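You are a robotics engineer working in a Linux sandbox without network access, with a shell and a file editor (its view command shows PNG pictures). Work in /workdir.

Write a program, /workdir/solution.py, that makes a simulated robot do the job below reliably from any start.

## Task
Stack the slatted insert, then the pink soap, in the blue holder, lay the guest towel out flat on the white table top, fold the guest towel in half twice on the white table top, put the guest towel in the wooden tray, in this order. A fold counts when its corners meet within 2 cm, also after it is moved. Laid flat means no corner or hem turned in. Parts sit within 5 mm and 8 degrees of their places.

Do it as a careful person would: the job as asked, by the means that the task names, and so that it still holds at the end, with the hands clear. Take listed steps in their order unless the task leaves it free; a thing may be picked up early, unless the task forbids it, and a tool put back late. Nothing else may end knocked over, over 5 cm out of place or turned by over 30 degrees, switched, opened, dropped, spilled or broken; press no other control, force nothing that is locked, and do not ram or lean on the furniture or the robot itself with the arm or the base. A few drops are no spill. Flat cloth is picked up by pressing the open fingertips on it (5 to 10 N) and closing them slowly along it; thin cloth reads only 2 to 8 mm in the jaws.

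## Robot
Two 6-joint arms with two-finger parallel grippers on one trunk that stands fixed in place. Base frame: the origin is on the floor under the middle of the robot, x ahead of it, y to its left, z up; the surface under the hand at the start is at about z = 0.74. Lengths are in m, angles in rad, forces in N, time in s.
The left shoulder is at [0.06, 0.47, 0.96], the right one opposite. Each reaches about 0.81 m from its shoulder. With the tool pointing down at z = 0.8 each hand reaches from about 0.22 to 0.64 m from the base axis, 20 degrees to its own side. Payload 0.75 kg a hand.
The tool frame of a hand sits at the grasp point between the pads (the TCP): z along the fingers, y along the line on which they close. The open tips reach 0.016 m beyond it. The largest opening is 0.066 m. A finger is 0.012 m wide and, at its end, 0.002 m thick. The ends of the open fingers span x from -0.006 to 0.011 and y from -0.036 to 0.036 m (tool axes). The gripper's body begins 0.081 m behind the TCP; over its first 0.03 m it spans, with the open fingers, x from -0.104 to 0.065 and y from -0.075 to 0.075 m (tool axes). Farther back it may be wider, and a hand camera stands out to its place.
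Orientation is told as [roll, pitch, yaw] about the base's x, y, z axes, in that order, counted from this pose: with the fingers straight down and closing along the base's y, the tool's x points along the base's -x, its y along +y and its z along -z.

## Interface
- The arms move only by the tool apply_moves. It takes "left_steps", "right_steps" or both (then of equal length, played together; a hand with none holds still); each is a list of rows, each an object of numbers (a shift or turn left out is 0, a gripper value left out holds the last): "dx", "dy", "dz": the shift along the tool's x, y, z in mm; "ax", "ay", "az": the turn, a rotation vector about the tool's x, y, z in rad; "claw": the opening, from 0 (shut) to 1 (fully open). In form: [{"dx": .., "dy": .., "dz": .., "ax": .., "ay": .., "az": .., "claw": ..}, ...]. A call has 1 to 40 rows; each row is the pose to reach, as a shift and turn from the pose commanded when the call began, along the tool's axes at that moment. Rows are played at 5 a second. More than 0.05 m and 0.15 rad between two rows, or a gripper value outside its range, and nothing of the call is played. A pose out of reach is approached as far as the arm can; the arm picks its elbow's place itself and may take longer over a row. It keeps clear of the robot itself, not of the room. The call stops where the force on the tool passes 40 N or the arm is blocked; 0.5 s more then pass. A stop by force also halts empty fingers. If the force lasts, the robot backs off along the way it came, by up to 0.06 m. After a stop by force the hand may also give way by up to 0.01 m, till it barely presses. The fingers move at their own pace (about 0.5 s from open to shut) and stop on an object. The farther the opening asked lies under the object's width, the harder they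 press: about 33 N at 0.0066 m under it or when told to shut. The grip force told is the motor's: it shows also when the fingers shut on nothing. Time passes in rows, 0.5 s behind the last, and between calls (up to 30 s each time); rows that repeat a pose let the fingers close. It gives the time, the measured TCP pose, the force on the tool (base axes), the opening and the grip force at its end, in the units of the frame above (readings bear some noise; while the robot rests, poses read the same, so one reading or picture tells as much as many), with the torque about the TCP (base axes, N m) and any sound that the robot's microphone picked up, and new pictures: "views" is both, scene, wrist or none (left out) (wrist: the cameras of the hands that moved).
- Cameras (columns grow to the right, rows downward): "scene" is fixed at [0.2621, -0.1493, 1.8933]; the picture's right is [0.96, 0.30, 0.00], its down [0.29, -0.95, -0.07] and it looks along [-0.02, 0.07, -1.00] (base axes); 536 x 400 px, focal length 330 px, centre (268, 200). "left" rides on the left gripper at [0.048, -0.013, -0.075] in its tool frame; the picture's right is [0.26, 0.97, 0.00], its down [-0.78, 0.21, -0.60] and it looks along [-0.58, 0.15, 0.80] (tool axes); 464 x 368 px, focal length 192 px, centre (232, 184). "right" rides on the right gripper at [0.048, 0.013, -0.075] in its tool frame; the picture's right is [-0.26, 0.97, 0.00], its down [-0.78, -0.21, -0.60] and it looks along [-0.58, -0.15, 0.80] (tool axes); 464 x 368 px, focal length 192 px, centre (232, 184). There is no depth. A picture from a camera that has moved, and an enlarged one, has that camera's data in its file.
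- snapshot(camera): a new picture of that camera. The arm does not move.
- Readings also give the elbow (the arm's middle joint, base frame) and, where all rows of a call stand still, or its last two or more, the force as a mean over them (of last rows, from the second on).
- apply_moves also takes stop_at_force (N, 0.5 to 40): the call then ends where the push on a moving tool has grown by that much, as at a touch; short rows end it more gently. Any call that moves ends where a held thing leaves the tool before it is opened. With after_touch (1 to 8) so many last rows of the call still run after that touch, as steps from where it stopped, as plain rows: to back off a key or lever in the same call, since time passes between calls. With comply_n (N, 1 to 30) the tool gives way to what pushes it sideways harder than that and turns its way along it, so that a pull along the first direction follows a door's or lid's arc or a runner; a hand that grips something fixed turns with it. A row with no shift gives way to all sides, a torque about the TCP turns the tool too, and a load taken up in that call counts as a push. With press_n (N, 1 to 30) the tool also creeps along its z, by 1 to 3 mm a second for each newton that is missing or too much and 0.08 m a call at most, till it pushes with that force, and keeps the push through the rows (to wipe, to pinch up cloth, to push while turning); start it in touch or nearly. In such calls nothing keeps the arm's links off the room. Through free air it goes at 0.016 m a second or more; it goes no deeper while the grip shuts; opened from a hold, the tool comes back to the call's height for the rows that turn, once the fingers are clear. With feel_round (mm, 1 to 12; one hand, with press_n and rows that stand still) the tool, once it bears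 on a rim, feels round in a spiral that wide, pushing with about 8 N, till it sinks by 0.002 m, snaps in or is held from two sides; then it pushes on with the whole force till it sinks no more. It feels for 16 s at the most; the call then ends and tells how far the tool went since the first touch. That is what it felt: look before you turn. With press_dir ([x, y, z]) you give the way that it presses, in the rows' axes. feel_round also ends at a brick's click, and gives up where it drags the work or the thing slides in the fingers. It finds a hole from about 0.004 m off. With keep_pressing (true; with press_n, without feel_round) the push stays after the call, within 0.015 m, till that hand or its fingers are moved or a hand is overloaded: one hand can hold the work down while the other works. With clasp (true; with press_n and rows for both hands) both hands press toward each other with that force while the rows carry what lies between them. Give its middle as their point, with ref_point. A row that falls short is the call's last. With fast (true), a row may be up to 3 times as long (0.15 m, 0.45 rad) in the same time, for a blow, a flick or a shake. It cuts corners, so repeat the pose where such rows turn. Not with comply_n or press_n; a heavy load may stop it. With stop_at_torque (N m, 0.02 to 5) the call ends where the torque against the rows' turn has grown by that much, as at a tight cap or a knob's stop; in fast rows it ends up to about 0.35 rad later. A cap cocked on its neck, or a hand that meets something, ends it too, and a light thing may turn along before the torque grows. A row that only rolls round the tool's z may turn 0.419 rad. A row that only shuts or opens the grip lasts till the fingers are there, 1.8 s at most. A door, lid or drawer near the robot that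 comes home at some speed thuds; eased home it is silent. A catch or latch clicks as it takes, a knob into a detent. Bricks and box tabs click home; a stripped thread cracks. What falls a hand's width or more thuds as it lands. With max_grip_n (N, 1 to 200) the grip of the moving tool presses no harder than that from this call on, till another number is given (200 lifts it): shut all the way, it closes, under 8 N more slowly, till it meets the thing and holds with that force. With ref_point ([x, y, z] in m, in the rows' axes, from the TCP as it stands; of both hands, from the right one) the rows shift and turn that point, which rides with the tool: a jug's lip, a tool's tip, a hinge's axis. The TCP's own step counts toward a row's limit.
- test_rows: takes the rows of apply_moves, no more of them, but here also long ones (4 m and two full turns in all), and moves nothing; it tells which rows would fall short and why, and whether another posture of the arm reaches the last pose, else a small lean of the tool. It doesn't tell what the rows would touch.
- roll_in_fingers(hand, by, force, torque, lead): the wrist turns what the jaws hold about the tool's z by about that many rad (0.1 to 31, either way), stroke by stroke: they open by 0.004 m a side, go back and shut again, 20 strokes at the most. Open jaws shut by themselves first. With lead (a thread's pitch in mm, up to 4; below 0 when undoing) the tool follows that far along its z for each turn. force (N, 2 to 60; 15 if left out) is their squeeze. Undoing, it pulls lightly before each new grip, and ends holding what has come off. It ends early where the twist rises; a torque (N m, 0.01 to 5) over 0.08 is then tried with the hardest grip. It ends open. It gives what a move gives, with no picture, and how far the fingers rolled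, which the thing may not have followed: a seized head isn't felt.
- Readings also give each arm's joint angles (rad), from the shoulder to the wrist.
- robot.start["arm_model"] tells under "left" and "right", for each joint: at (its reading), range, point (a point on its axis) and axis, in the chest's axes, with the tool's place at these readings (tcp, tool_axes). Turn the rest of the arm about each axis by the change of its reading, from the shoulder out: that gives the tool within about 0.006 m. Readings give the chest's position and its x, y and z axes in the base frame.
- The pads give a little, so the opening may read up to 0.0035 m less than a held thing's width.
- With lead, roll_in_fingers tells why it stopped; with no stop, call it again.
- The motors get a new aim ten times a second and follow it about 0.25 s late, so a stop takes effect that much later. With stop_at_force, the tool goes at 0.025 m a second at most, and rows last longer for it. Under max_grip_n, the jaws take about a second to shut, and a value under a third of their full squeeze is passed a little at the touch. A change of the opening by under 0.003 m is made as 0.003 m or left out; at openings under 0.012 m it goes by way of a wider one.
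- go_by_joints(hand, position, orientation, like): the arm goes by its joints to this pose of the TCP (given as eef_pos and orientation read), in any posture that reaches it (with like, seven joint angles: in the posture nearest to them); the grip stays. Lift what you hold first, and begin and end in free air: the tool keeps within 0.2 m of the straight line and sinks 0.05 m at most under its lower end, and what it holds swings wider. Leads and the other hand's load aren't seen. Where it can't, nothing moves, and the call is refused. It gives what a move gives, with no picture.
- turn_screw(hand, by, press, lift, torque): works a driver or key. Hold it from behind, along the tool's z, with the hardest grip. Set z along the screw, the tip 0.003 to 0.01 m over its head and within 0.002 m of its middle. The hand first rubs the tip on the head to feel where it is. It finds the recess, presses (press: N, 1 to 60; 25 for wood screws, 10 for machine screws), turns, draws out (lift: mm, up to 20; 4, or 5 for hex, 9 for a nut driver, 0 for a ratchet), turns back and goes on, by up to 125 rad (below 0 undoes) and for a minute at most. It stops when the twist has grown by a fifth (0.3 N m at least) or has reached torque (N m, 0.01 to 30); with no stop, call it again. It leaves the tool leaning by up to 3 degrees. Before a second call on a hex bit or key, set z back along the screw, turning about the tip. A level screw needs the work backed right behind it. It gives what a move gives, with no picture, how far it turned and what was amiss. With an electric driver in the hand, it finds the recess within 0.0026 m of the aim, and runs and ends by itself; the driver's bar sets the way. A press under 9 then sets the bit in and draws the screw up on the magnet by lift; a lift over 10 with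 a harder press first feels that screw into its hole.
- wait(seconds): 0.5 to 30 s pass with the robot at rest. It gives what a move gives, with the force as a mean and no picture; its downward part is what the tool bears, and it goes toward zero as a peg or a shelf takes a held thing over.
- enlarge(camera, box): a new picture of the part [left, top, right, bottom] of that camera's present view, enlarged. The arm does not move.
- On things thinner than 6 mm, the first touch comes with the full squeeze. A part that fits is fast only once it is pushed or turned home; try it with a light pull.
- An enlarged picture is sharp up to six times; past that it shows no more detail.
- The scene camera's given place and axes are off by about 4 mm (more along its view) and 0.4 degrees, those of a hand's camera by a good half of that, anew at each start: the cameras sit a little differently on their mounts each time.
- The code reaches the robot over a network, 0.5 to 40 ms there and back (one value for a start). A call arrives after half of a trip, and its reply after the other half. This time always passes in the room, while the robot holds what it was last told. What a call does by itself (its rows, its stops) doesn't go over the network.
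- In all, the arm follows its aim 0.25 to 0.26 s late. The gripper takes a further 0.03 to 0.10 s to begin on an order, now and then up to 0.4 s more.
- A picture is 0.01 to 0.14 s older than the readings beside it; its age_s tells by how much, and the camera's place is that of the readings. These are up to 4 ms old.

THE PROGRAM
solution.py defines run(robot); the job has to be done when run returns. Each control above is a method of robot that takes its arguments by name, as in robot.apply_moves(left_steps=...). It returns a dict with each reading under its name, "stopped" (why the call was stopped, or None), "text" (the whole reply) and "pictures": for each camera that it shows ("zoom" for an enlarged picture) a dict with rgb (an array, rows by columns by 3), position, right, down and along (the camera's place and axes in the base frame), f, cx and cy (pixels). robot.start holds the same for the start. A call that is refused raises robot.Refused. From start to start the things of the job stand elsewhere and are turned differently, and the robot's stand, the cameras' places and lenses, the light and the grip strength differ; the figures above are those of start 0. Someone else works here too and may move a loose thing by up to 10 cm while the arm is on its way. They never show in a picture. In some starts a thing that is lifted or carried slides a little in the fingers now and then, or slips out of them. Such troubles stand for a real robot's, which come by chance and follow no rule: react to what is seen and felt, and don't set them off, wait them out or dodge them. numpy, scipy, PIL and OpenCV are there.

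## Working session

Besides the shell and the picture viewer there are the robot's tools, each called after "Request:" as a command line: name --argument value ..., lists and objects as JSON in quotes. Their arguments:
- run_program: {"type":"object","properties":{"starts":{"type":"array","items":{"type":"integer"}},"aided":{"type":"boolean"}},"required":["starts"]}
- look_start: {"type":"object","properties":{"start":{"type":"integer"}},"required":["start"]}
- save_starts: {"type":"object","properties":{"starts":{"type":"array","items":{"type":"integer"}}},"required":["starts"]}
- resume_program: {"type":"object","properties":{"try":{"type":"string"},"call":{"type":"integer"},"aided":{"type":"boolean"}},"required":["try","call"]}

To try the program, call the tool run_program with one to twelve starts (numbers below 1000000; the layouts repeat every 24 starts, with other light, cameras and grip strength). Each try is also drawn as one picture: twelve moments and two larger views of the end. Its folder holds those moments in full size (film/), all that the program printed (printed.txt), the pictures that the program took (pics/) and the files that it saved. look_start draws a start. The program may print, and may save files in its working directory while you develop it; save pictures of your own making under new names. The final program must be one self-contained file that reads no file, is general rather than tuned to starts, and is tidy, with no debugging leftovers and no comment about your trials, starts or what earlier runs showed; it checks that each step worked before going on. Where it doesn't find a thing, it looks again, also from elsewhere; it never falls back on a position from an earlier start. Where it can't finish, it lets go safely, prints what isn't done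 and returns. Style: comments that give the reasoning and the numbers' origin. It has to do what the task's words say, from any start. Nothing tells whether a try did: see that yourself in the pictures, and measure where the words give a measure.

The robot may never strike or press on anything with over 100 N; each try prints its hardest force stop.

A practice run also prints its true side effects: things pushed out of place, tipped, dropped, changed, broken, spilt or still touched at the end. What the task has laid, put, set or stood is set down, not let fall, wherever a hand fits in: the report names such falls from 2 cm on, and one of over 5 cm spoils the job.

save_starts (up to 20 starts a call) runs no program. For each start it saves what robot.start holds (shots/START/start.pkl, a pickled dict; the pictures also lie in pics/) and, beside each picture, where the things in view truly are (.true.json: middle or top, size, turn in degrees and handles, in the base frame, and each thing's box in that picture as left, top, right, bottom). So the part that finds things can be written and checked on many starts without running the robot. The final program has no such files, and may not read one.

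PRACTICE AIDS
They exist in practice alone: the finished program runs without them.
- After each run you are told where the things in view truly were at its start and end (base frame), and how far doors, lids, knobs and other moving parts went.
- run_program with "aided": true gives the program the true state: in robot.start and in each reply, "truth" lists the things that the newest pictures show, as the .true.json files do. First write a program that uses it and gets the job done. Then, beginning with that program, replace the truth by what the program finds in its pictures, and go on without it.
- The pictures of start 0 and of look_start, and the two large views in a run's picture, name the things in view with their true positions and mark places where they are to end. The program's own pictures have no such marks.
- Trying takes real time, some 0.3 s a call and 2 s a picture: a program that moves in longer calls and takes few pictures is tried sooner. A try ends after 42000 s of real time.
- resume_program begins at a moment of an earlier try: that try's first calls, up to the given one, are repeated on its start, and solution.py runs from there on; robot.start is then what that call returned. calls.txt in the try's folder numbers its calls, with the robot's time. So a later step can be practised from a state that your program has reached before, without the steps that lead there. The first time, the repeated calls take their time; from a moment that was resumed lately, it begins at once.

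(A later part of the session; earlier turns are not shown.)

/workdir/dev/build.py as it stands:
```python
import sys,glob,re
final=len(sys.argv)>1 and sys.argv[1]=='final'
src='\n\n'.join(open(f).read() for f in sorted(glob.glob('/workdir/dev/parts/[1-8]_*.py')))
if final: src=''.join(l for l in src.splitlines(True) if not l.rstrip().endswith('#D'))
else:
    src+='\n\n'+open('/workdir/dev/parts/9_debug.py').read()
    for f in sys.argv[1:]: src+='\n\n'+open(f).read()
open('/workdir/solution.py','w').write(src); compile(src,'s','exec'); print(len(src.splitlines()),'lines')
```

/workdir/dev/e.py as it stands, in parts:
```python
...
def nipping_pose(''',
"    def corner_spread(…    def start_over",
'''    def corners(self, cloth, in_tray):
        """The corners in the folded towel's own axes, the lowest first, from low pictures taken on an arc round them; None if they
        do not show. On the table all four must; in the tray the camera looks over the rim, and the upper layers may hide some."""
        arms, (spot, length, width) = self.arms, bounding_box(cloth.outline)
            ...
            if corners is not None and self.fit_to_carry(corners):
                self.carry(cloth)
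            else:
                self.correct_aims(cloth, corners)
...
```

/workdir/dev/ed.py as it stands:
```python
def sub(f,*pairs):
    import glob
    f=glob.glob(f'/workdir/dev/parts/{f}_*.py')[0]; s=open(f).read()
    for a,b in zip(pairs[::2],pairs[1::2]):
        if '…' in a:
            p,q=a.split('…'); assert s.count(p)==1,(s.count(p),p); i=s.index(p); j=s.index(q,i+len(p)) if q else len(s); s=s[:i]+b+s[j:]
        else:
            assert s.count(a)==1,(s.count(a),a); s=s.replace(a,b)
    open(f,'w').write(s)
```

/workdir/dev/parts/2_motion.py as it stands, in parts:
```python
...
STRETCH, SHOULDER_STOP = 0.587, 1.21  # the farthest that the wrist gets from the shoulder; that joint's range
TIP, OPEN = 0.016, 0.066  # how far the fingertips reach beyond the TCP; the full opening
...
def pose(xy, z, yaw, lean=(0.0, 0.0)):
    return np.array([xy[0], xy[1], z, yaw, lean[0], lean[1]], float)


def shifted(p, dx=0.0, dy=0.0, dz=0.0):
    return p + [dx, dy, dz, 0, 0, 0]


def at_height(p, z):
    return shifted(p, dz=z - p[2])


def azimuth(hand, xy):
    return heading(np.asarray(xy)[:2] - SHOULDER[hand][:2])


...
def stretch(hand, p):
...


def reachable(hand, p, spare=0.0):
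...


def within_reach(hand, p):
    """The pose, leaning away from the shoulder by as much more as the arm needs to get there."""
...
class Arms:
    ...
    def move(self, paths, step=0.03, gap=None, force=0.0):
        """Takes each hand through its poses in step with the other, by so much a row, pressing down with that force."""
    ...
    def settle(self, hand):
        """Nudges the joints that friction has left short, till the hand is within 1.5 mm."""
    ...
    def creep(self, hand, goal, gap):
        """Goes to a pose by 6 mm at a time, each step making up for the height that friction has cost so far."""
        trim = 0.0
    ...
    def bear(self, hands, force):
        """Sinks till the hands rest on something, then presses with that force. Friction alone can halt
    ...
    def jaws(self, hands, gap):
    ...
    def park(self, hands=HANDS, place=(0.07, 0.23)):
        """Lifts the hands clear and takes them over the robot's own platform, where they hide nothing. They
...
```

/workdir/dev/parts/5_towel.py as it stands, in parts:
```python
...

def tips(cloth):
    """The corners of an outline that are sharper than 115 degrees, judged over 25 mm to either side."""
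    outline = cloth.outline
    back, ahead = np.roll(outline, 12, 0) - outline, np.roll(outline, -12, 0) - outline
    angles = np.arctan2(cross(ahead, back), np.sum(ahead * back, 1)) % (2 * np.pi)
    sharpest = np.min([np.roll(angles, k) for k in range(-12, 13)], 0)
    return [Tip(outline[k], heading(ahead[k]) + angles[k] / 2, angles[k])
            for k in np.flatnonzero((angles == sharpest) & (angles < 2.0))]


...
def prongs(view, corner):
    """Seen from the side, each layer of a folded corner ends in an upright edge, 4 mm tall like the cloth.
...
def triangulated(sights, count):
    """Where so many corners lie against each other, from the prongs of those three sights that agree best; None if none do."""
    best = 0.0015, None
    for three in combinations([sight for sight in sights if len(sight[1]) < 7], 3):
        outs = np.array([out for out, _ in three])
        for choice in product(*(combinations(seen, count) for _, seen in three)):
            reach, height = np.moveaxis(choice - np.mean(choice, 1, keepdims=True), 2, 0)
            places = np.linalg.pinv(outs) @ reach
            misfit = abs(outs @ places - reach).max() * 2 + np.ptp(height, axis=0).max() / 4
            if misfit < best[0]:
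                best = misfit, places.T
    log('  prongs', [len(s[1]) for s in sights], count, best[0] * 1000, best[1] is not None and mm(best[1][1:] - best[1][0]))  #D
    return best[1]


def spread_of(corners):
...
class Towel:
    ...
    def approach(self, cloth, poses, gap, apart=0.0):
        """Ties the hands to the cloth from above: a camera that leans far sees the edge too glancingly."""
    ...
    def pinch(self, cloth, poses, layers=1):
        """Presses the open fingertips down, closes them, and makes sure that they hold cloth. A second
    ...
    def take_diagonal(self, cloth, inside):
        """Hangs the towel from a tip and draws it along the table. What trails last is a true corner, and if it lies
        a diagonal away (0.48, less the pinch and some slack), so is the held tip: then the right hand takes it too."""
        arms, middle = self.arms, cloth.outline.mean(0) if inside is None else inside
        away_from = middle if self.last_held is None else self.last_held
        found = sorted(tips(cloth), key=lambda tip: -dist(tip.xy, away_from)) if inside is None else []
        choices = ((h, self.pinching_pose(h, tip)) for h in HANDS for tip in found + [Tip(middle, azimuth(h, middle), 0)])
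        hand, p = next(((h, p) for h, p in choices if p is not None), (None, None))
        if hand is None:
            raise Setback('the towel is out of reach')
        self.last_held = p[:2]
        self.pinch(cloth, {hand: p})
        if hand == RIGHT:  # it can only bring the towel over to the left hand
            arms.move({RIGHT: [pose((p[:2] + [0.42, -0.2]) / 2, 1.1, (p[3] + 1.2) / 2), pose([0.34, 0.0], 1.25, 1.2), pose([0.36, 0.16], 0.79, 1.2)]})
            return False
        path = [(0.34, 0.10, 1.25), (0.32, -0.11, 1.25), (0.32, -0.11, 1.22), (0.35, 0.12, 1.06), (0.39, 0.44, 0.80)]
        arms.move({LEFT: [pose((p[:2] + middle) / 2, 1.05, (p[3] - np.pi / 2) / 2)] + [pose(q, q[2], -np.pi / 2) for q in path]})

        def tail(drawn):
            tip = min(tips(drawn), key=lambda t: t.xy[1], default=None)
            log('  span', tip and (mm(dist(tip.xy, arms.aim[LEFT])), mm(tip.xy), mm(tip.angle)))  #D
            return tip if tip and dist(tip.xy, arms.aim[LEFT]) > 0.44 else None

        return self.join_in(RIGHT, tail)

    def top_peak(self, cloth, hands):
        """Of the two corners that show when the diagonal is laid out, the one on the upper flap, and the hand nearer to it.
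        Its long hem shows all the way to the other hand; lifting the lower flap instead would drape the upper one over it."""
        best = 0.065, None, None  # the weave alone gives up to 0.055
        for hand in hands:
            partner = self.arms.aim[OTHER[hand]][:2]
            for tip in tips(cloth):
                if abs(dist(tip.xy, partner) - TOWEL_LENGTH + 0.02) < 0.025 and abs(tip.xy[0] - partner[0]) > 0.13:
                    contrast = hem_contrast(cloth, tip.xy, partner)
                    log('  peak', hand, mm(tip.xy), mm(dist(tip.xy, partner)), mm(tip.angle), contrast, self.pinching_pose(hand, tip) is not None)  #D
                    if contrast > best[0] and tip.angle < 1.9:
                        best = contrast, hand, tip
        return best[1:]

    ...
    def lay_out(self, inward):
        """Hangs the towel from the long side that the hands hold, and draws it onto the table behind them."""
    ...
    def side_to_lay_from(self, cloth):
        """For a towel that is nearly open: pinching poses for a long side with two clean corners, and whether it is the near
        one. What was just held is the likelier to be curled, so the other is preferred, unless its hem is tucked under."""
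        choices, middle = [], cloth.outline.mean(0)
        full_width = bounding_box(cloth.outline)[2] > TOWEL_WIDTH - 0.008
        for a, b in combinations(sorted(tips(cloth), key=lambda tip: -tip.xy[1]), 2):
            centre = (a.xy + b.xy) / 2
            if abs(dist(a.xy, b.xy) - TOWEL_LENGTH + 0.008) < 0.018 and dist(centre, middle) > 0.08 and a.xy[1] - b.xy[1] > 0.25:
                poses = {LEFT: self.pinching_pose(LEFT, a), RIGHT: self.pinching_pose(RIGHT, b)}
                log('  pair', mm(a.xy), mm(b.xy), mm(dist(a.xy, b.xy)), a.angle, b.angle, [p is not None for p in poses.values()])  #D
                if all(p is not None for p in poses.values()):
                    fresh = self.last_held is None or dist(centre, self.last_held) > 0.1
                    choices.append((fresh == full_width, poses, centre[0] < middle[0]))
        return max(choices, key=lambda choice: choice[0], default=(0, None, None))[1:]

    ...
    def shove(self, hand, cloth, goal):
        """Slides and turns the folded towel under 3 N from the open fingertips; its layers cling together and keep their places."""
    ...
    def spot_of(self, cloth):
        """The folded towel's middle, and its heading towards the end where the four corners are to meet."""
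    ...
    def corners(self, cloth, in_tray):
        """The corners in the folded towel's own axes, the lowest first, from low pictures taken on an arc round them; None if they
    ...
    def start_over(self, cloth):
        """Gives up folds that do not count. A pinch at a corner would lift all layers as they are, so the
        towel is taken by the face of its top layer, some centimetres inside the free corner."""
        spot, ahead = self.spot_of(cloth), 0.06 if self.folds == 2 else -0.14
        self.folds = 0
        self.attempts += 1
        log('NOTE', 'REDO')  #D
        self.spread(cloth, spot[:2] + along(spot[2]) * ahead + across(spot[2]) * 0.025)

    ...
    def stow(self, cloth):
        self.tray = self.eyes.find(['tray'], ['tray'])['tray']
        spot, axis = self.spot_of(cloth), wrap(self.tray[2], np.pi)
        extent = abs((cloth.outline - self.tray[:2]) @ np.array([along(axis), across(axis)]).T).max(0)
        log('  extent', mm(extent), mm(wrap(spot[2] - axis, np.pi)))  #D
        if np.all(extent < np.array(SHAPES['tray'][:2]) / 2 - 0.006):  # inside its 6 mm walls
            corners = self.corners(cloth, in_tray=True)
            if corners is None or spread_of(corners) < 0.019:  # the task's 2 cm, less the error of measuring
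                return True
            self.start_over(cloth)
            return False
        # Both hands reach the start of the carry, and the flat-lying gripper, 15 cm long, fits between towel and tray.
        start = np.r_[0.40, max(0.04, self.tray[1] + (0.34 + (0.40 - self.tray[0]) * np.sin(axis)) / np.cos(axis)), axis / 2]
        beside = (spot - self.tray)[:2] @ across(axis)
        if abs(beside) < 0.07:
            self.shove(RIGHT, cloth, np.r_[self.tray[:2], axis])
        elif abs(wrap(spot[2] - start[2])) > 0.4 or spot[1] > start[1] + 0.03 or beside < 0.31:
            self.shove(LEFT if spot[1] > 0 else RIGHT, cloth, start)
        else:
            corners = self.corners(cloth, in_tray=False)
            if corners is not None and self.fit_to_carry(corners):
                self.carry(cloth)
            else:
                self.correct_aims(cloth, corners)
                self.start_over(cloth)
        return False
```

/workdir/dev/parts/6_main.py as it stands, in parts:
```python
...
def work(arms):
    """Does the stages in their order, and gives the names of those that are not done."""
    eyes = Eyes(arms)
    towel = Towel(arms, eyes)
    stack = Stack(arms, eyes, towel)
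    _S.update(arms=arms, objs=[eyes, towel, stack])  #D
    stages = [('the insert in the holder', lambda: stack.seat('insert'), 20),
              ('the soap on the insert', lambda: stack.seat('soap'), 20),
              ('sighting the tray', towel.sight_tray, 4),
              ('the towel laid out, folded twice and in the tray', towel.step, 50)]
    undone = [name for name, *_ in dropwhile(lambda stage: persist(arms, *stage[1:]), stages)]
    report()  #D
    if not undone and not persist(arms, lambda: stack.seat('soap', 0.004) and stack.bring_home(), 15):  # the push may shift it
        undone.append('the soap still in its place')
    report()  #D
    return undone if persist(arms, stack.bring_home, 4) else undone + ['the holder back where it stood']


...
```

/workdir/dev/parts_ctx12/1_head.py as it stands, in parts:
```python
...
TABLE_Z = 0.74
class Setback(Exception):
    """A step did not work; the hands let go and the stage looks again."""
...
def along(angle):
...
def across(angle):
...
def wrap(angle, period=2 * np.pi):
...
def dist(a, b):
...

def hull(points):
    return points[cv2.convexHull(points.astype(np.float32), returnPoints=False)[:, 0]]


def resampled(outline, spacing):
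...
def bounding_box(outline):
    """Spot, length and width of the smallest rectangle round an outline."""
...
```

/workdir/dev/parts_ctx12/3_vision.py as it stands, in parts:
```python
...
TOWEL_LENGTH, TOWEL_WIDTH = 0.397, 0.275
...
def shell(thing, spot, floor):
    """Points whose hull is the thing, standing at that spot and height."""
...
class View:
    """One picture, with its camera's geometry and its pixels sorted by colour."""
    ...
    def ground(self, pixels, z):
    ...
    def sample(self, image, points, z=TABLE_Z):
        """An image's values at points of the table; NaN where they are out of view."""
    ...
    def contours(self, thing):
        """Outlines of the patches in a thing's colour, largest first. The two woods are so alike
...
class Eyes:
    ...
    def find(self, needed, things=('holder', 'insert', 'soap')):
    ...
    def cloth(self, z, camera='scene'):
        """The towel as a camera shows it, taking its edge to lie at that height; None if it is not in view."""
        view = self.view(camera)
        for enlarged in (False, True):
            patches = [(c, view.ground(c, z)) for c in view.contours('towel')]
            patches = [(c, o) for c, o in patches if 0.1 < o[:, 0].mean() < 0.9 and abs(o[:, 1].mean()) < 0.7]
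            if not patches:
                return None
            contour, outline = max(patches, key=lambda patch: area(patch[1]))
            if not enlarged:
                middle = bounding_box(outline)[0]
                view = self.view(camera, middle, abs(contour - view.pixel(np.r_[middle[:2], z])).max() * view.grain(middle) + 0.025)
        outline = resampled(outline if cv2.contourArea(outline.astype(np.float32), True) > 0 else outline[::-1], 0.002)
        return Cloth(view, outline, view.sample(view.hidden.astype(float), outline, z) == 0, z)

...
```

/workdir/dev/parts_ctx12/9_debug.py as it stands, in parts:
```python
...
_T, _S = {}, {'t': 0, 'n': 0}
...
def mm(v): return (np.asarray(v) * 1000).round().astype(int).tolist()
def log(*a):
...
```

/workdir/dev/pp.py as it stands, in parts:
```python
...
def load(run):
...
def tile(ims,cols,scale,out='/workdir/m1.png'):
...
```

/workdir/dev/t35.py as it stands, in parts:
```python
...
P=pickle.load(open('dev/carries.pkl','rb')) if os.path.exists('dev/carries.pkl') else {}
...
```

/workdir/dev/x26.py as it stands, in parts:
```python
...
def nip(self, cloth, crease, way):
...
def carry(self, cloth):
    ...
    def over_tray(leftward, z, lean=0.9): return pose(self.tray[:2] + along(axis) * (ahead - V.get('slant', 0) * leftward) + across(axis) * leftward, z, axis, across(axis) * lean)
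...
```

```bash
cd /workdir; cp -r dev/parts dev/parts_292; cat > /tmp/e1.py <<'E'
import sys; sys.path.insert(0,'/workdir/dev')
from ed import sub
sub(2,"def reachable(hand, p, spare=0.0):\n    return stretch(hand, p) <= STRETCH - spare and","def reachable(hand, p):\n    return stretch(hand, p) <= STRETCH and",
"0.0 if stretch(hand, p) <= STRETCH else 1.3","0.0 if reachable(hand, p) else 1.3",
"if stretch(hand, p + out * middle) <= STRETCH else","if reachable(hand, p + out * middle) else")
sub(5,
"        self.tray = eyes.find(['tray'], ['tray'])['tray']\n        beside_tray…        self.near =","        self.find_tray()\n",
"self.folds = self.attempts = self.misses = 0","self.folds = self.attempts = self.misses = self.lays = self.carries = 0",
"self.overlap = 0.016","self.overlap = 0.010",
"    def needs(self",'''    def find_tray(self):
        """Looks where the tray stands now, and marks out the room to work in beside it."""
        self.tray = self.eyes.find(['tray'], ['tray'])['tray']
        beside_tray = shell('tray', self.tray, 0)[:, 1].max() + 0.03
        self.middle = max(beside_tray + TOWEL_LENGTH / 2, 0.0)  # y of the flat towel
        self.lane = max(beside_tray + TOWEL_WIDTH / 4 + 0.01, 0.0)  # y of the strip, once it is turned along x

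    def needs(self''',
"        self.tray = self.eyes.find(['tray'], ['tray'])['tray']\n        near_end","        self.find_tray()\n        near_end",
"        self.tray = self.eyes.find(['tray'], ['tray'])['tray']\n        spot, axis","        self.find_tray()\n        spot, axis",
"xy[0] < 0.24 or","xy[0] < 0.25 or",
"one. What was just held is the likelier to be curled, so the other is preferred, unless its hem is tucked under.\"\"\"",
"one. What was just held is the likelier to be curled, so the other is preferred; but if the towel lies too narrow,\n        the other's hem is the likelier to be tucked under, and then the same side is given a second try.\"\"\"",
"choices.append((fresh == full_width, poses","choices.append((fresh == (full_width or self.lays % 2 == 1), poses",
"        if poses:\n            self.pinch(cloth, poses)\n            self.lay_out(inward=near)","        self.lays = self.lays + 1 if poses and self.lays < 5 else 0  # what five lays leave turned in, only a fresh start undoes\n        if self.lays:\n            self.pinch(cloth, poses)\n            self.lay_out(inward=near)",
"allowance = {LEFT: (0.002, -0.014), RIGHT: (self.overlap, -0.014)}","allowance = {LEFT: (0.0, -0.017), RIGHT: (self.overlap, -0.017)}",
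"        for _ in range(5):\n            arms.move({h: [at(h, *stage)","        for _ in range(8):\n            arms.move({h: [at(h, *stage)",
"ahead + 1.6 * (length - self.half_length), -0.04)\n            if further < ahead + 0.003:","ahead + 1.1 * (length - self.half_length), -0.04)\n            if further < ahead + 0.002:",
"    def nip(self…    def carry(",'''    def nip(self, cloth, crease, end, slicing):
        """Works the lower finger under the two creases and brings the upper one down on them. Pushed straight in, the
        finger rolls the bottom layer back by 5 to 20 mm. Slicing in along the crease, it does so by 2 to 6 mm only,
        unless the towel is very limp. Where it has not got under both creases, it goes deeper."""
        arms, gap, way = self.arms, 0.05, end + np.pi / 2
        path = [(-0.09, 0.004), (-0.045, 0.010), (0.0, 0.012)] if slicing else [(0.0, 0.016)]

        def at(ahead, depth, z, opening=gap):
            return nipping_pose(crease + along(end) * ahead + along(way) * depth, z, way, opening)

        before = at(path[0][0], -0.02, TABLE_Z + 0.005)
        arms.move({RIGHT: pose(before, 0.92, before[3], before[4:] / 3)})
        self.approach(cloth, {RIGHT: before}, gap)
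        arms.move({RIGHT: shifted(before, dz=0.025)}, step=0.015)
        arms.move({RIGHT: before}, step=0.006)
        arms.settle(RIGHT)
        arms.bear([RIGHT], 0.5)
        table = TABLE_Z + 0.005 + arms.aim[RIGHT][2] - before[2]
        for stops in (path, [(0.0, 0.022)], [(0.0, 0.030)]):
            for stop in stops:
                arms.creep(RIGHT, at(*stop, table + 0.0015 * slicing), gap)
            for opening in (0.038, 0.026, 0.016):  # by stages, so that the lower tip stays where it is
                arms.move({RIGHT: at(*stops[-1], table + 0.0025, opening)}, step=0.003, gap=opening)
            arms.jaws([RIGHT], 0.0)
            log('  nip', 'sd'[not slicing] + '%.1f' % (arms.gap(RIGHT) * 1000))  #D
            if arms.gap(RIGHT) > 0.0075:  # one crease reads 5 mm, both read 9 to 11
                return
        raise Setback('the jaws did not take all layers')

''',
"    def carry(self, cloth):","    def carry(self, cloth, slicing):",
"along(end) * ahead, end + np.pi / 2)","along(end) * ahead, end, slicing)",
"[over_tray(-0.03, 0.80), over_tray(-0.053, 0.775, 0.7)]","[over_tray(-0.038, 0.80), over_tray(-0.061, 0.775, 0.7)]",
"[over_tray(-0.08, 0.80, 0.7), over_tray(-0.10, 0.88, 0.4)]","[over_tray(-0.088, 0.80, 0.7), over_tray(-0.11, 0.88, 0.4)]",
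)
E
python3 /tmp/e1.py; grep -h "extent" runs/2[4-9]*/log.txt | awk '{gsub(/[\[\],]/,""); if ($4<110) print}' | head -20
cat > /tmp/t.py <<'E'
exec(open('/workdir/dev/t35.py').read().split("if __name__")[0])
for r,L in P.items():
    for a,b in L:
        T={t['name']:t for t in b['q']['truth']}; t=T.get('wooden tray')
        if not t: continue
        ax=wrap(np.radians(t['yaw'])+np.pi/2,np.pi); R=np.array([along(ax),across(ax)])
        q=dict(b['q']); q['rgb']=cv2.imdecode(q['png'],1)[...,::-1]; v=View(q,b['white']); o=(v.ground(v.contours('towel')[0],.758)-t['centre'][:2])@R.T
        print(r,np.round(t['centre'][:2],2),round(ax,2),(o.min(0)*1000).round(),(o.max(0)*1000).round(),round(bounding_box(o)[0][2],2),(((b['c'][:,:2]-t['centre'][:2])@R.T).max(0)*1000).round())
E
python3 /tmp/t.py
```

```text
340/466   extent 101 83 1
410/562   extent 105 82 -16
491/653   extent 103 87 -40
639/891   extent 107 96 -99
656/910   extent 105 89 -55
673/929   extent 104 85 -15
767/1107   extent 105 86 -87
552/762   extent 107 77 -9
1040/1539   extent 112 87 -121
245_start48 [ 0.38 -0.44] 0.14 [-100.  -75.] [101.  66.] 0.0 [100.  62.]
```

```bash
cd /workdir; sed -i "s/T={t\['name'\]:t for t in b\['q'\]\['truth'\]}/T={t['name']:t for n,_,_,q in pics(r) if n<=b['n'] for t in q['truth'] or []}/" /tmp/t.py; python3 /tmp/t.py | awk 'NR<=11||NR>=17&&NR<=22'
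```

```text
245_start48 [ 0.38 -0.44] 0.14 [-100.  -75.] [101.  66.] 0.0 [100.  62.]
245_start51 [ 0.56 -0.25] -0.3 [-89. -77.] [118.  93.] 0.01 [103.  79.]
245_start51 [ 0.56 -0.25] -0.3 [-444.  397.] [-277.  606.] 1.32 [-381.  607.]
245_start65 [ 0.47 -0.24] -0.02 [-96. -75.] [106.  71.] -0.02 [95. 61.]
268_start70 [ 0.48 -0.36] -0.4 [-91. -87.] [108.  61.] -0.04 [102.  58.]
280_start74 [ 0.48 -0.44] 0.1 [-87. -95.] [118.  80.] -0.1 [106.  72.]
280_start74 [ 0.48 -0.44] 0.1 [-89. -99.] [120.  72.] -0.09 [107.  68.]
280_start80 [ 0.56 -0.39] -0.21 [-84. -84.] [121.  83.] -0.08 [104.  72.]
283_start75 [ 0.58 -0.26] -0.31 [-99. -88.] [101.  83.] -0.06 [99. 76.]
283_start87 [ 0.5 -0.2] 0.21 [-107.  -79.] [91. 73.] -0.01 [92. 74.]
284_start74 [ 0.48 -0.44] 0.1 [ -86. -100.] [121.  71.] -0.1 [109.  60.]
290_start80 [ 0.56 -0.39] -0.21 [-83. -69.] [118.  78.] -0.0 [101.  85.]
292_start107 [ 0.44 -0.35] 0.35 [-91. -86.] [120.  82.] -0.12 [107.  74.]
293_start74 [ 0.48 -0.44] 0.1 [-83. -92.] [124.  68.] -0.05 [111.  57.]
294_start116 [ 0.49 -0.45] 0.12 [-79. -66.] [124.  80.] -0.01 [119.  69.]
295_start87 [ 0.5 -0.2] 0.21 [-90. -87.] [111.  83.] -0.04 [113.  85.]
296_start107 [ 0.44 -0.35] 0.35 [-86. -85.] [128.  81.] 0.16 [108.  86.]
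```

```bash
cd /workdir; cat > /tmp/e2.py <<'E'
import sys; sys.path.insert(0,'/workdir/dev')
from ed import sub
sub(5,
"[over_tray(-0.038, 0.80), over_tray(-0.061, 0.775, 0.7)]","[over_tray(-0.03, 0.80), over_tray(-0.053, 0.775, 0.7)]",
"[over_tray(-0.088, 0.80, 0.7), over_tray(-0.11, 0.88, 0.4)]","[over_tray(-0.08, 0.80, 0.7), over_tray(-0.10, 0.88, 0.4)]")
E
python3 /tmp/e2.py
python3 - <<'E'
import sys,pickle; sys.path.insert(0,'/workdir/dev'); from pp import *
r='292_start107'; x=pickle.load(open(f'/workdir/runs/{r}/top.pkl','rb')); P=load(r); n=x[0]
print(n,x[1],x[4],x[6])
ims=[cv2.resize(bgr(q),(400,400) if q['zoom'] else (400,317)) for q in P if n-20<=q['n']<=n and (q['zoom'] or q['n']==n-1)]
tile(ims,4,.9)
E
```

```text
1062 [ 0.47613209 -0.28349353  0.94065194] [ 0.5342124  -0.24784308] [[ 0.506 -0.25   0.751]
 [ 0.507 -0.264  0.773]
 [ 0.521 -0.264  0.758]
 [ 0.521 -0.267  0.753]]
```

View /workdir/m1.png

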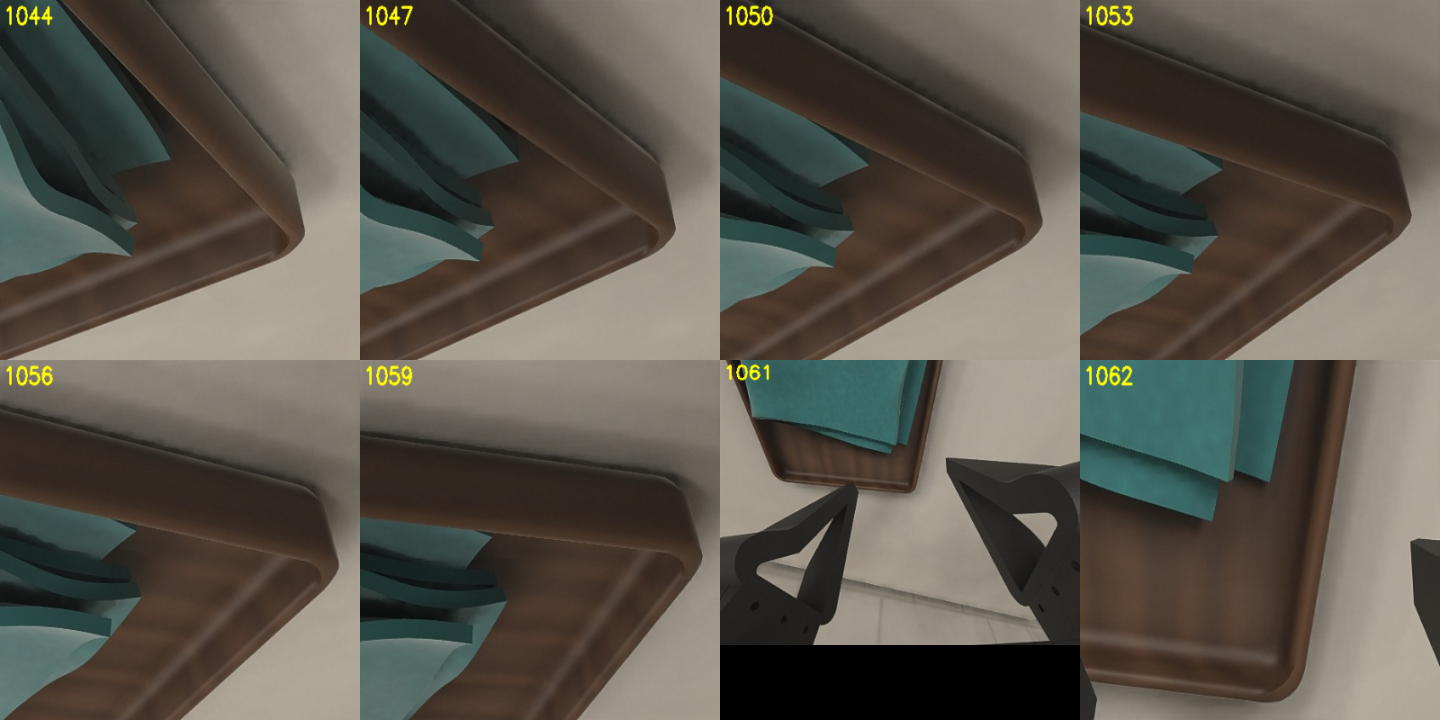

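```bash
cd /workdir; for r in runs/28[03]* runs/292*; do awk '/ end \[/{f=1; e=$3 $4} /cloth/{c=$4 $5 $6} /REL 2/{if(f){printf "%s%s ", e,c; f=0}}' $r/log.txt; echo $(grep -m1 zone $r/log.txt | cut -d' ' -f3-); done
```

```text
[515,58][422,-5,-66] [512,60][418,-8,-47] 0.0 0.255 0.52
[514,67][417,6,-49] [518,59][429,-6,-32] [514,61][415,0,-44] 0.0 0.255 0.46
[510,67][424,1,-54] [512,68][424,2,-95] [512,67][412,0,-31] 0.088 0.255 0.67
[522,64][440,2,-132] [520,66][433,1,-61] [510,77][437,3,77] 0.0 0.255 0.47
[512,72][423,5,-48] [510,63][406,7,-116] 0.113 0.255 0.67
[503,67][416,-3,110] 0.136 0.255 0.62
[510,64][433,-1,-150] [509,59][426,-6,-113] [516,73][435,8,-36] 0.114 0.255 0.61
[517,101][433,43,-139] [521,85][443,25,-124] 0.147 0.255 0.66
[508,79][421,13,-20] [505,59][405,-3,-75] [500,75][407,15,-87] [508,47][423,-21,128] 0.006 0.272 0.61
[511,90][407,35,-113] 0.0 0.255 0.52
[512,75][413,8,-32] [504,75][421,1,-4] [519,70][435,-1,-92] [524,73][446,13,-200] [519,82][419,10,-17] 0.014 0.255 0.52
[498,80][410,12,-51] [505,71][406,6,-72] [515,69][419,5,-74] 0.074 0.255 0.61
[509,72][418,3,-36] [498,68][404,-8,33] [503,72][407,4,36] [517,74][448,12,-174] [502,66][399,8,-74] 0.008 0.255 0.57
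[514,57][429,-4,-151] [508,54][411,-8,-97] [516,51][423,-9,-123] [542,92][444,28,-97] 0.0 0.255 0.57
[503,81][411,7,45] [504,78][414,7,-54] [496,74][414,-4,44] [510,85][417,14,12] 0.054 0.255 0.68
```

```bash
cd /workdir; cat > /tmp/e3.py <<'E'
import sys; sys.path.insert(0,'/workdir/dev')
from ed import sub
sub(5,
"def tips(cloth):…    back, ahead",'''def tips(outline):
    """The corners of an outline that are sharper than 115 degrees, judged over twelve points to either side."""
''',
"sorted(tips(cloth), key=lambda tip: -dist","sorted(tips(cloth.outline), key=lambda tip: -dist",
"min(tips(drawn),","min(tips(drawn.outline),",
"for tip in tips(cloth):","for tip in tips(cloth.outline):",
"sorted(tips(cloth), key=lambda tip: -tip.xy","sorted(tips(cloth.outline), key=lambda tip: -tip.xy",
"def triangulated(…    best = 0.0015",'''def triangulated(sights):
    """Where the four corners lie against each other, from the prongs of those three sights that agree best; None if none do."""
''',
"combinations(seen, count)","combinations(seen, 4)",
"sights], count, best[0]","sights], best[0]",
"self.folds = self.attempts = self.misses = self.lays = self.carries = 0","self.folds = self.misses = self.lays = 0\n        self.slicing = True  # which of the two nips is used for the way to the tray\n        self.approved, self.expected = False, None  # whether the corners were seen to meet; how they should lie in the tray",
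"    def corners(self, cloth, in_tray):…    def start_over",'''    def free_corner(self, cloth):
        """Where the four corners of the twice folded towel are to meet, and its axes."""
        spot, (_, length, width) = self.spot_of(cloth), bounding_box(cloth.outline)
        axes = np.array([along(spot[2]), across(spot[2])])
        return spot[:2] + np.array([length, width]) / 2 @ axes, axes

    def approve(self, cloth):
        """Measures the four corners, from low pictures taken on an arc round them, and starts over
        unless they meet now and will still meet after the shift that the way to the tray brings."""
        arms, spot, (corner, axes), sights = self.arms, self.spot_of(cloth), self.free_corner(cloth), []
        arc = [pose(corner - along(yaw) * 0.25, TABLE_Z + 0.009, yaw, along(yaw) * lean) for yaw, lean in np.linspace((-1.2, 0.3), (-0.55, 0.15), 4)]
        home = np.array([0.395, self.lane, 0.0])
        if abs(spot[2]) > 0.25 or spot[0] < 0.375 or dist(spot, home) > (0.015 if dist(arc[0], self.stack) < 0.125 else 0.08):
            self.shove(LEFT if spot[1] > 0 else RIGHT, cloth, home)
            return
        arms.move({LEFT: at_height(arc[0], 0.87)}, gap=OPEN)
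        for p in arc:
            arms.move({LEFT: p}, step=0.015)
            self.eyes.view(LEFT)
            view = self.eyes.view(LEFT, corner, 0.045)
            sights.append(prongs(view, corner))
            with open('low.pkl', 'ab') as o: _pk.dump((_S['n'], view.origin, view.axes, view.white, corner, spot[2], corners()), o)  #D
        found = triangulated(sights)
        if found is None:  # mostly the lowest corner lies so far in that the others hide it
            miss = np.array([-0.010, 0.0, 0.0])
        else:
            bottom, second, *upper = self.expected = found @ axes.T + CARRY_SHIFTS[self.slicing]
            self.approved = max(spread_of(found), spread_of(self.expected)) < MEETING - 0.001
            miss = np.r_[bottom[1] - second[1], np.mean(upper, 0) - [(bottom[0] + second[0]) / 2, second[1]]]
        log('NOTE', 'M?' if found is None else 'M%d/%d' % (mm(spread_of(found)), mm(spread_of(self.expected))))  #D
        # Most of a miss is chance, so only a quarter of it is made up for.
        self.overlap = np.clip(self.overlap + miss[0] / 4, 0.0, 0.018)
        self.half_length = np.clip(self.half_length + miss[1] / 8, 0.190, 0.201)
        self.leftward = np.clip(self.leftward - miss[2] / 4, -0.012, 0.012)
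        log('  aims', mm([self.overlap, self.half_length, self.leftward]))  #D
        if not self.approved:
            arms.park()
            self.start_over(cloth)

    def spread_in_tray(self, cloth):
        """How far the corners lie apart in the tray, whose rim hides them from the side. A picture from right above shows
        those that stick out; the others are placed against the foremost one as they were measured on the table."""
        corner, axes = self.free_corner(cloth)
        yaw, z = azimuth(RIGHT, corner) + 2.4, TABLE_Z + 0.018  # with the camera on the far side of the fingers
        self.arms.move({RIGHT: pose(corner + along(yaw) * 0.048, 0.85, yaw)}, gap=OPEN)
        self.eyes.view(RIGHT)
        view = self.eyes.view(RIGHT, corner, 0.06)
        with open('top.pkl', 'ab') as o: _pk.dump((_S['n'], view.origin, view.axes, view.white, corner, axes, corners(), self.expected), o)  #D
        found = [tip.xy for contour in view.contours('towel')[:1] for tip in tips(resampled(anticlockwise(view.ground(contour, z)), 0.0003))]
        found = np.array([xy for xy in found if dist(xy, corner) < 0.045 and view.sample(view.hidden.astype(float), xy[None], z) == 0])
        if not len(found):
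            raise Setback('the corners do not show')
        placed = [c - c[np.argmax(c @ [1, 0.25])] for c in (found @ axes.T, self.expected)]
        log('  top', mm(placed[0]), mm(placed[1])); log('NOTE', 'T%d' % mm(spread_of(np.vstack(placed))))  #D
        return spread_of(np.vstack(placed))

''',
"        self.folds = 0\n        self.attempts += 1\n","        self.folds, self.approved = 0, False\n",
"    def nip(self, cloth, crease, end, slicing):","    def nip(self, cloth, crease, end):",
"(0.0, 0.012)] if slicing else","(0.0, 0.012)] if self.slicing else",
"0.0015 * slicing","0.0015 * self.slicing",
"'sd'[not slicing]","'sd'[not self.slicing]",
"    def carry(self, cloth, slicing):","    def carry(self, cloth):",
"        self.nip(cloth, spot[:2] - across(end) * width / 2 + along(end) * ahead, end, slicing)","        self.approved = False  # a nip that fails may shift the layers\n        self.nip(cloth, spot[:2] - across(end) * width / 2 + along(end) * ahead, end)",
"            corners = self.corners(cloth, in_tray=True)…            self.start_over(cloth)",'''            spread = self.spread_in_tray(cloth)
            if spread < MEETING:
                return True
            self.slicing ^= bool(spread > 0.024)  # so much comes from the nip, and this towel may take the other one better
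''',
"        elif abs(wrap(spot[2] - start[2])) > 0.4 or","        elif not self.approved:\n            self.approve(cloth)\n        elif abs(wrap(spot[2] - start[2])) > 0.3 or",
"            corners = self.corners(cloth, in_tray=False)…        return False","            self.carry(cloth)\n",
"\n\ndef tips(",'''MEETING = 0.019  # the task's 2 cm between corners, less the error of measuring
# How the four layers, lowest first, shift along and across the towel on the way to the tray; with the slicing nip and without.
CARRY_SHIFTS = {slicing: np.array([(-0.002, lag), (0, 0), (0.0015, -0.003), (-0.001, 0)]) for slicing, lag in ((True, 0.004), (False, 0.009))}


def tips(''')
sub(3,"resampled(outline if cv2.contourArea(outline.astype(np.float32), True) > 0 else outline[::-1], 0.002)","resampled(anticlockwise(outline), 0.002)")
sub(1,"def hull(","def anticlockwise(outline):\n    return outline if cv2.contourArea(outline.astype(np.float32), True) > 0 else outline[::-1]\n\n\ndef hull(")
sub(6,"towel.step, 50)","towel.step, 90)")
E
python3 /tmp/e3.py; grep -n "attempts\|fit_to_carry\|correct_aims\|self.corners" dev/parts/*.py
cat > /tmp/t.py <<'E'
import glob
src='\n\n'.join(open(f).read() for f in sorted(glob.glob('/workdir/dev/parts/[1-8]_*.py')))
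exec(''.join(l for l in src.splitlines(True) if not l.rstrip().endswith('#D')))
def old(hand,p):
    out = np.r_[0, 0, 0, 0, along(azimuth(hand, p))]
    low, high = 0.0, 0.0 if stretch(hand, p) <= STRETCH else 1.3
    while high - low > 1e-3:
        middle = (low + high) / 2
        low, high = (low, middle) if stretch(hand, p + out * middle) <= STRETCH else (middle, high)
    return p + out * high
for z in (.74,.76,.79,.85):
    print(z,[(r,round(old(RIGHT,pose([.06+r,-.47],z,0))[4],2),round(within_reach(RIGHT,pose([.06+r,-.47],z,0))[4],2)) for r in (.55,.6,.65,.68,.7,.72,.74,.76)])
print([(r,round(old(RIGHT,pose([.06+r,-.47],.785,0,(-.85,0)))[4],2),round(within_reach(RIGHT,pose([.06+r,-.47],.785,0,(-.85,0)))[4],2)) for r in (.4,.45,.5,.55,.6)])
for x,y in ((.415,-.03),(.44,-.07),(.415,.08),(.58,-.3),(.58,-.5),(.58,-.1)):
    p=pose([x,y],.76,0,(0,.9)); print(x,y,old(RIGHT,p)[4:].round(2),within_reach(RIGHT,p)[4:].round(2))
E
python3 /tmp/t.py | sed 's/np.float64//g'
```

```text
0.74 [(0.55, (0.0), (0.0)), (0.6, (0.06), (0.06)), (0.65, (0.3), (0.3)), (0.68, (0.45), (0.45)), (0.7, (0.56), (0.56)), (0.72, (0.68), (0.69)), (0.74, (0.82), (0.95)), (0.76, (1.01), (1.3))]
0.76 [(0.55, (0.0), (0.0)), (0.6, (0.06), (0.06)), (0.65, (0.3), (0.3)), (0.68, (0.45), (0.45)), (0.7, (0.55), (0.55)), (0.72, (0.67), (0.67)), (0.74, (0.8), (0.81)), (0.76, (0.97), (1.3))]
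0.79 [(0.55, (0.0), (0.0)), (0.6, (0.07), (0.07)), (0.65, (0.3), (0.3)), (0.68, (0.45), (0.45)), (0.7, (0.55), (0.55)), (0.72, (0.66), (0.66)), (0.74, (0.79), (0.79)), (0.76, (0.94), (0.94))]
0.85 [(0.55, (0.0), (0.0)), (0.6, (0.1), (0.1)), (0.65, (0.33), (0.33)), (0.68, (0.48), (0.48)), (0.7, (0.58), (0.58)), (0.72, (0.68), (0.68)), (0.74, (0.8), (0.8)), (0.76, (0.93), (0.93))]
[(0.4, (-0.85), (-0.85)), (0.45, (-0.69), (-0.69)), (0.5, (-0.41), (-0.41)), (0.55, (-0.17), (-0.17)), (0.6, (0.07), (0.07))]
0.415 -0.03 [0.  0.9] [0.  0.9]
0.44 -0.07 [0.  0.9] [0.  0.9]
0.415 0.08 [0.  0.9] [0.  0.9]
0.58 -0.3 [0.  0.9] [0.  0.9]
0.58 -0.5 [0.  0.9] [0.  0.9]
0.58 -0.1 [0.  0.9] [0.  0.9]
```

```bash
cd /workdir; grep -h -E "^(514|516|790|1213)/.*!!" runs/292_start107/log.txt | cut -c1-420; grep -h -E "^(376|383|614|638)/.*!!" runs/292_start109/log.txt | cut -c1-420
```

```text
514/767   !! left None ['row 1 (row 1: joint 2 at its end (1 is at the shoulder); short by 0.007 m and 0.017 rad)'] [ 0.436  0.054  0.785 -0.488 -0.502 -0.525] [ 0.433  0.051  0.786 -0.498 -0.504 -0.523]
514/767   !! right False ['row 1 (row 1: joint 2 at its end (1 is at the shoulder); short by 0.007 m and 0.017 rad)'] [ 0.455 -0.039  0.785  1.401 -0.663  0.842] [ 0.442 -0.034  0.785  1.418 -0.67   0.831]
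516/768   !! left None ['row 1 (row 1: joint 2 at its end (1 is at the shoulder); short by 0.011 m and 0.017 rad)'] [ 0.441  0.055  0.785 -0.488 -0.502 -0.525] [ 0.44   0.052  0.783 -0.485 -0.504 -0.521]
516/768   !! right False ['row 1 (row 1: joint 2 at its end (1 is at the shoulder); short by 0.011 m and 0.017 rad)'] [ 0.46  -0.038  0.785  1.401 -0.663  0.842] [ 0.446 -0.034  0.784  1.409 -0.659  0.841]
790/1187   !! left None ['row 2 (row 2: joint 2 at its end (1 is at the shoulder); short by 0.007 m and 0.0 rad)'] [ 0.459  0.057  0.785 -0.591 -0.526 -0.567] [ 0.455  0.055  0.784 -0.596 -0.525 -0.559]
790/1187   !! right False ['row 2 (row 2: joint 2 at its end (1 is at the shoulder); short by 0.007 m and 0.0 rad)'] [ 0.467 -0.033  0.785  1.284 -0.583  0.83 ] [ 0.458 -0.029  0.784  1.294 -0.578  0.838]
1213/1807   !! left None ['row 2 (row 2: joint 2 at its end (1 is at the shoulder); short by 0.005 m and 0.017 rad)'] [ 0.458  0.07   0.785 -0.586 -0.524 -0.565] [ 0.448  0.06   0.789 -0.611 -0.536 -0.559]
1213/1807   !! right False ['row 2 (row 2: joint 2 at its end (1 is at the shoulder); short by 0.005 m and 0.017 rad)'] [ 0.467 -0.025  0.785  1.29  -0.587  0.831] [ 0.454 -0.019  0.787  1.302 -0.576  0.841]
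376/509   !! left None ['row 1 (row 1: joint 2 at its end (1 is at the shoulder); short by 0.013 m and 0.052 rad)'] [ 0.438  0.062  0.785 -0.545 -0.515 -0.549] [ 0.434  0.057  0.786 -0.563 -0.517 -0.541]
376/509   !! right False ['row 1 (row 1: joint 2 at its end (1 is at the shoulder); short by 0.013 m and 0.052 rad)'] [ 0.451 -0.026  0.785  1.336 -0.618  0.837] [ 0.435 -0.023  0.787  1.343 -0.615  0.838]
383/513   !! left None ['row 1 (row 1: joint 2 at its end (1 is at the shoulder); short by 0.008 m and 0.0 rad)'] [ 0.497  0.095  0.85  -0.598 -0.098 -0.388] [ 0.465  0.076  0.785 -0.509 -0.471 -0.544]
383/513   !! right out of reach ['row 1 (row 1: joint 2 at its end (1 is at the shoulder); short by 0.008 m and 0.0 rad)'] [ 0.512 -0.053  0.85   1.496 -0.268  0.74 ] [ 0.459 -0.036  0.785  1.319 -0.547  0.879]
614/873   !! left None ['row 30 (row 30: joint 2 at its end (1 is at the shoulder); short by 0.004 m and 0.035 rad)'] [ 0.359  0.     0.748  0.2    0.186 -0.235] [ 0.363  0.002  0.751  0.209  0.187 -0.227]
614/873   !! right False ['row 30 (row 30: joint 2 at its end (1 is at the shoulder); short by 0.004 m and 0.035 rad)'] [0.611 0.    0.756 1.4   0.497 0.627] [0.605 0.005 0.762 1.381 0.505 0.635]
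638/903   !! left None ['row 1 (row 1: joint 2 at its end (1 is at the shoulder); short by 0.004 m and 0.0 rad)'] [ 0.455  0.05   0.785 -0.544 -0.514 -0.548] [ 0.432  0.044  0.787 -0.551 -0.516 -0.548]
638/903   !! right out of reach ['row 1 (row 1: joint 2 at its end (1 is at the shoulder); short by 0.004 m and 0.0 rad)'] [ 0.468 -0.042  0.785  1.338 -0.62   0.837] [ 0.438 -0.036  0.786  1.355 -0.631  0.83 ]
```

```bash
cd /workdir; python3 - <<'E'
import sys; sys.path.insert(0,'/workdir/dev')
from ed import sub
sub(2,"0.587, 1.21  # the farthest that the wrist gets from the shoulder; that joint's range","0.587, 1.195  # the farthest that the wrist gets from the shoulder; that joint's range, less its bias")
E
cat >> /tmp/t.py <<'E'
print()
for p in ([0.455,-0.039,0.785,1.401,-0.663,0.842],[0.48,-0.03,0.785,1.3,-0.6,0.84],[0.50,-0.0,0.785,1.3,-0.6,0.84],[.611,0,.756,1.4,.497,.627],[.575,.04,.756,1.4,.497,.627]):
    p=np.array(p); print('X',old(RIGHT,p)[4:].round(2),within_reach(RIGHT,p)[4:].round(2))
E
python3 /tmp/t.py | grep X; python3 dev/build.py
```

```text
X [-0.65  0.85] [-0.61  0.9 ]
X [-0.52  0.92] [-0.48  0.96]
X [-0.38  1.07] [-0.28  1.18]
X [0.5  0.63] [0.5  0.63]
X [0.5  0.63] [0.5  0.63]
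1613 lines
```

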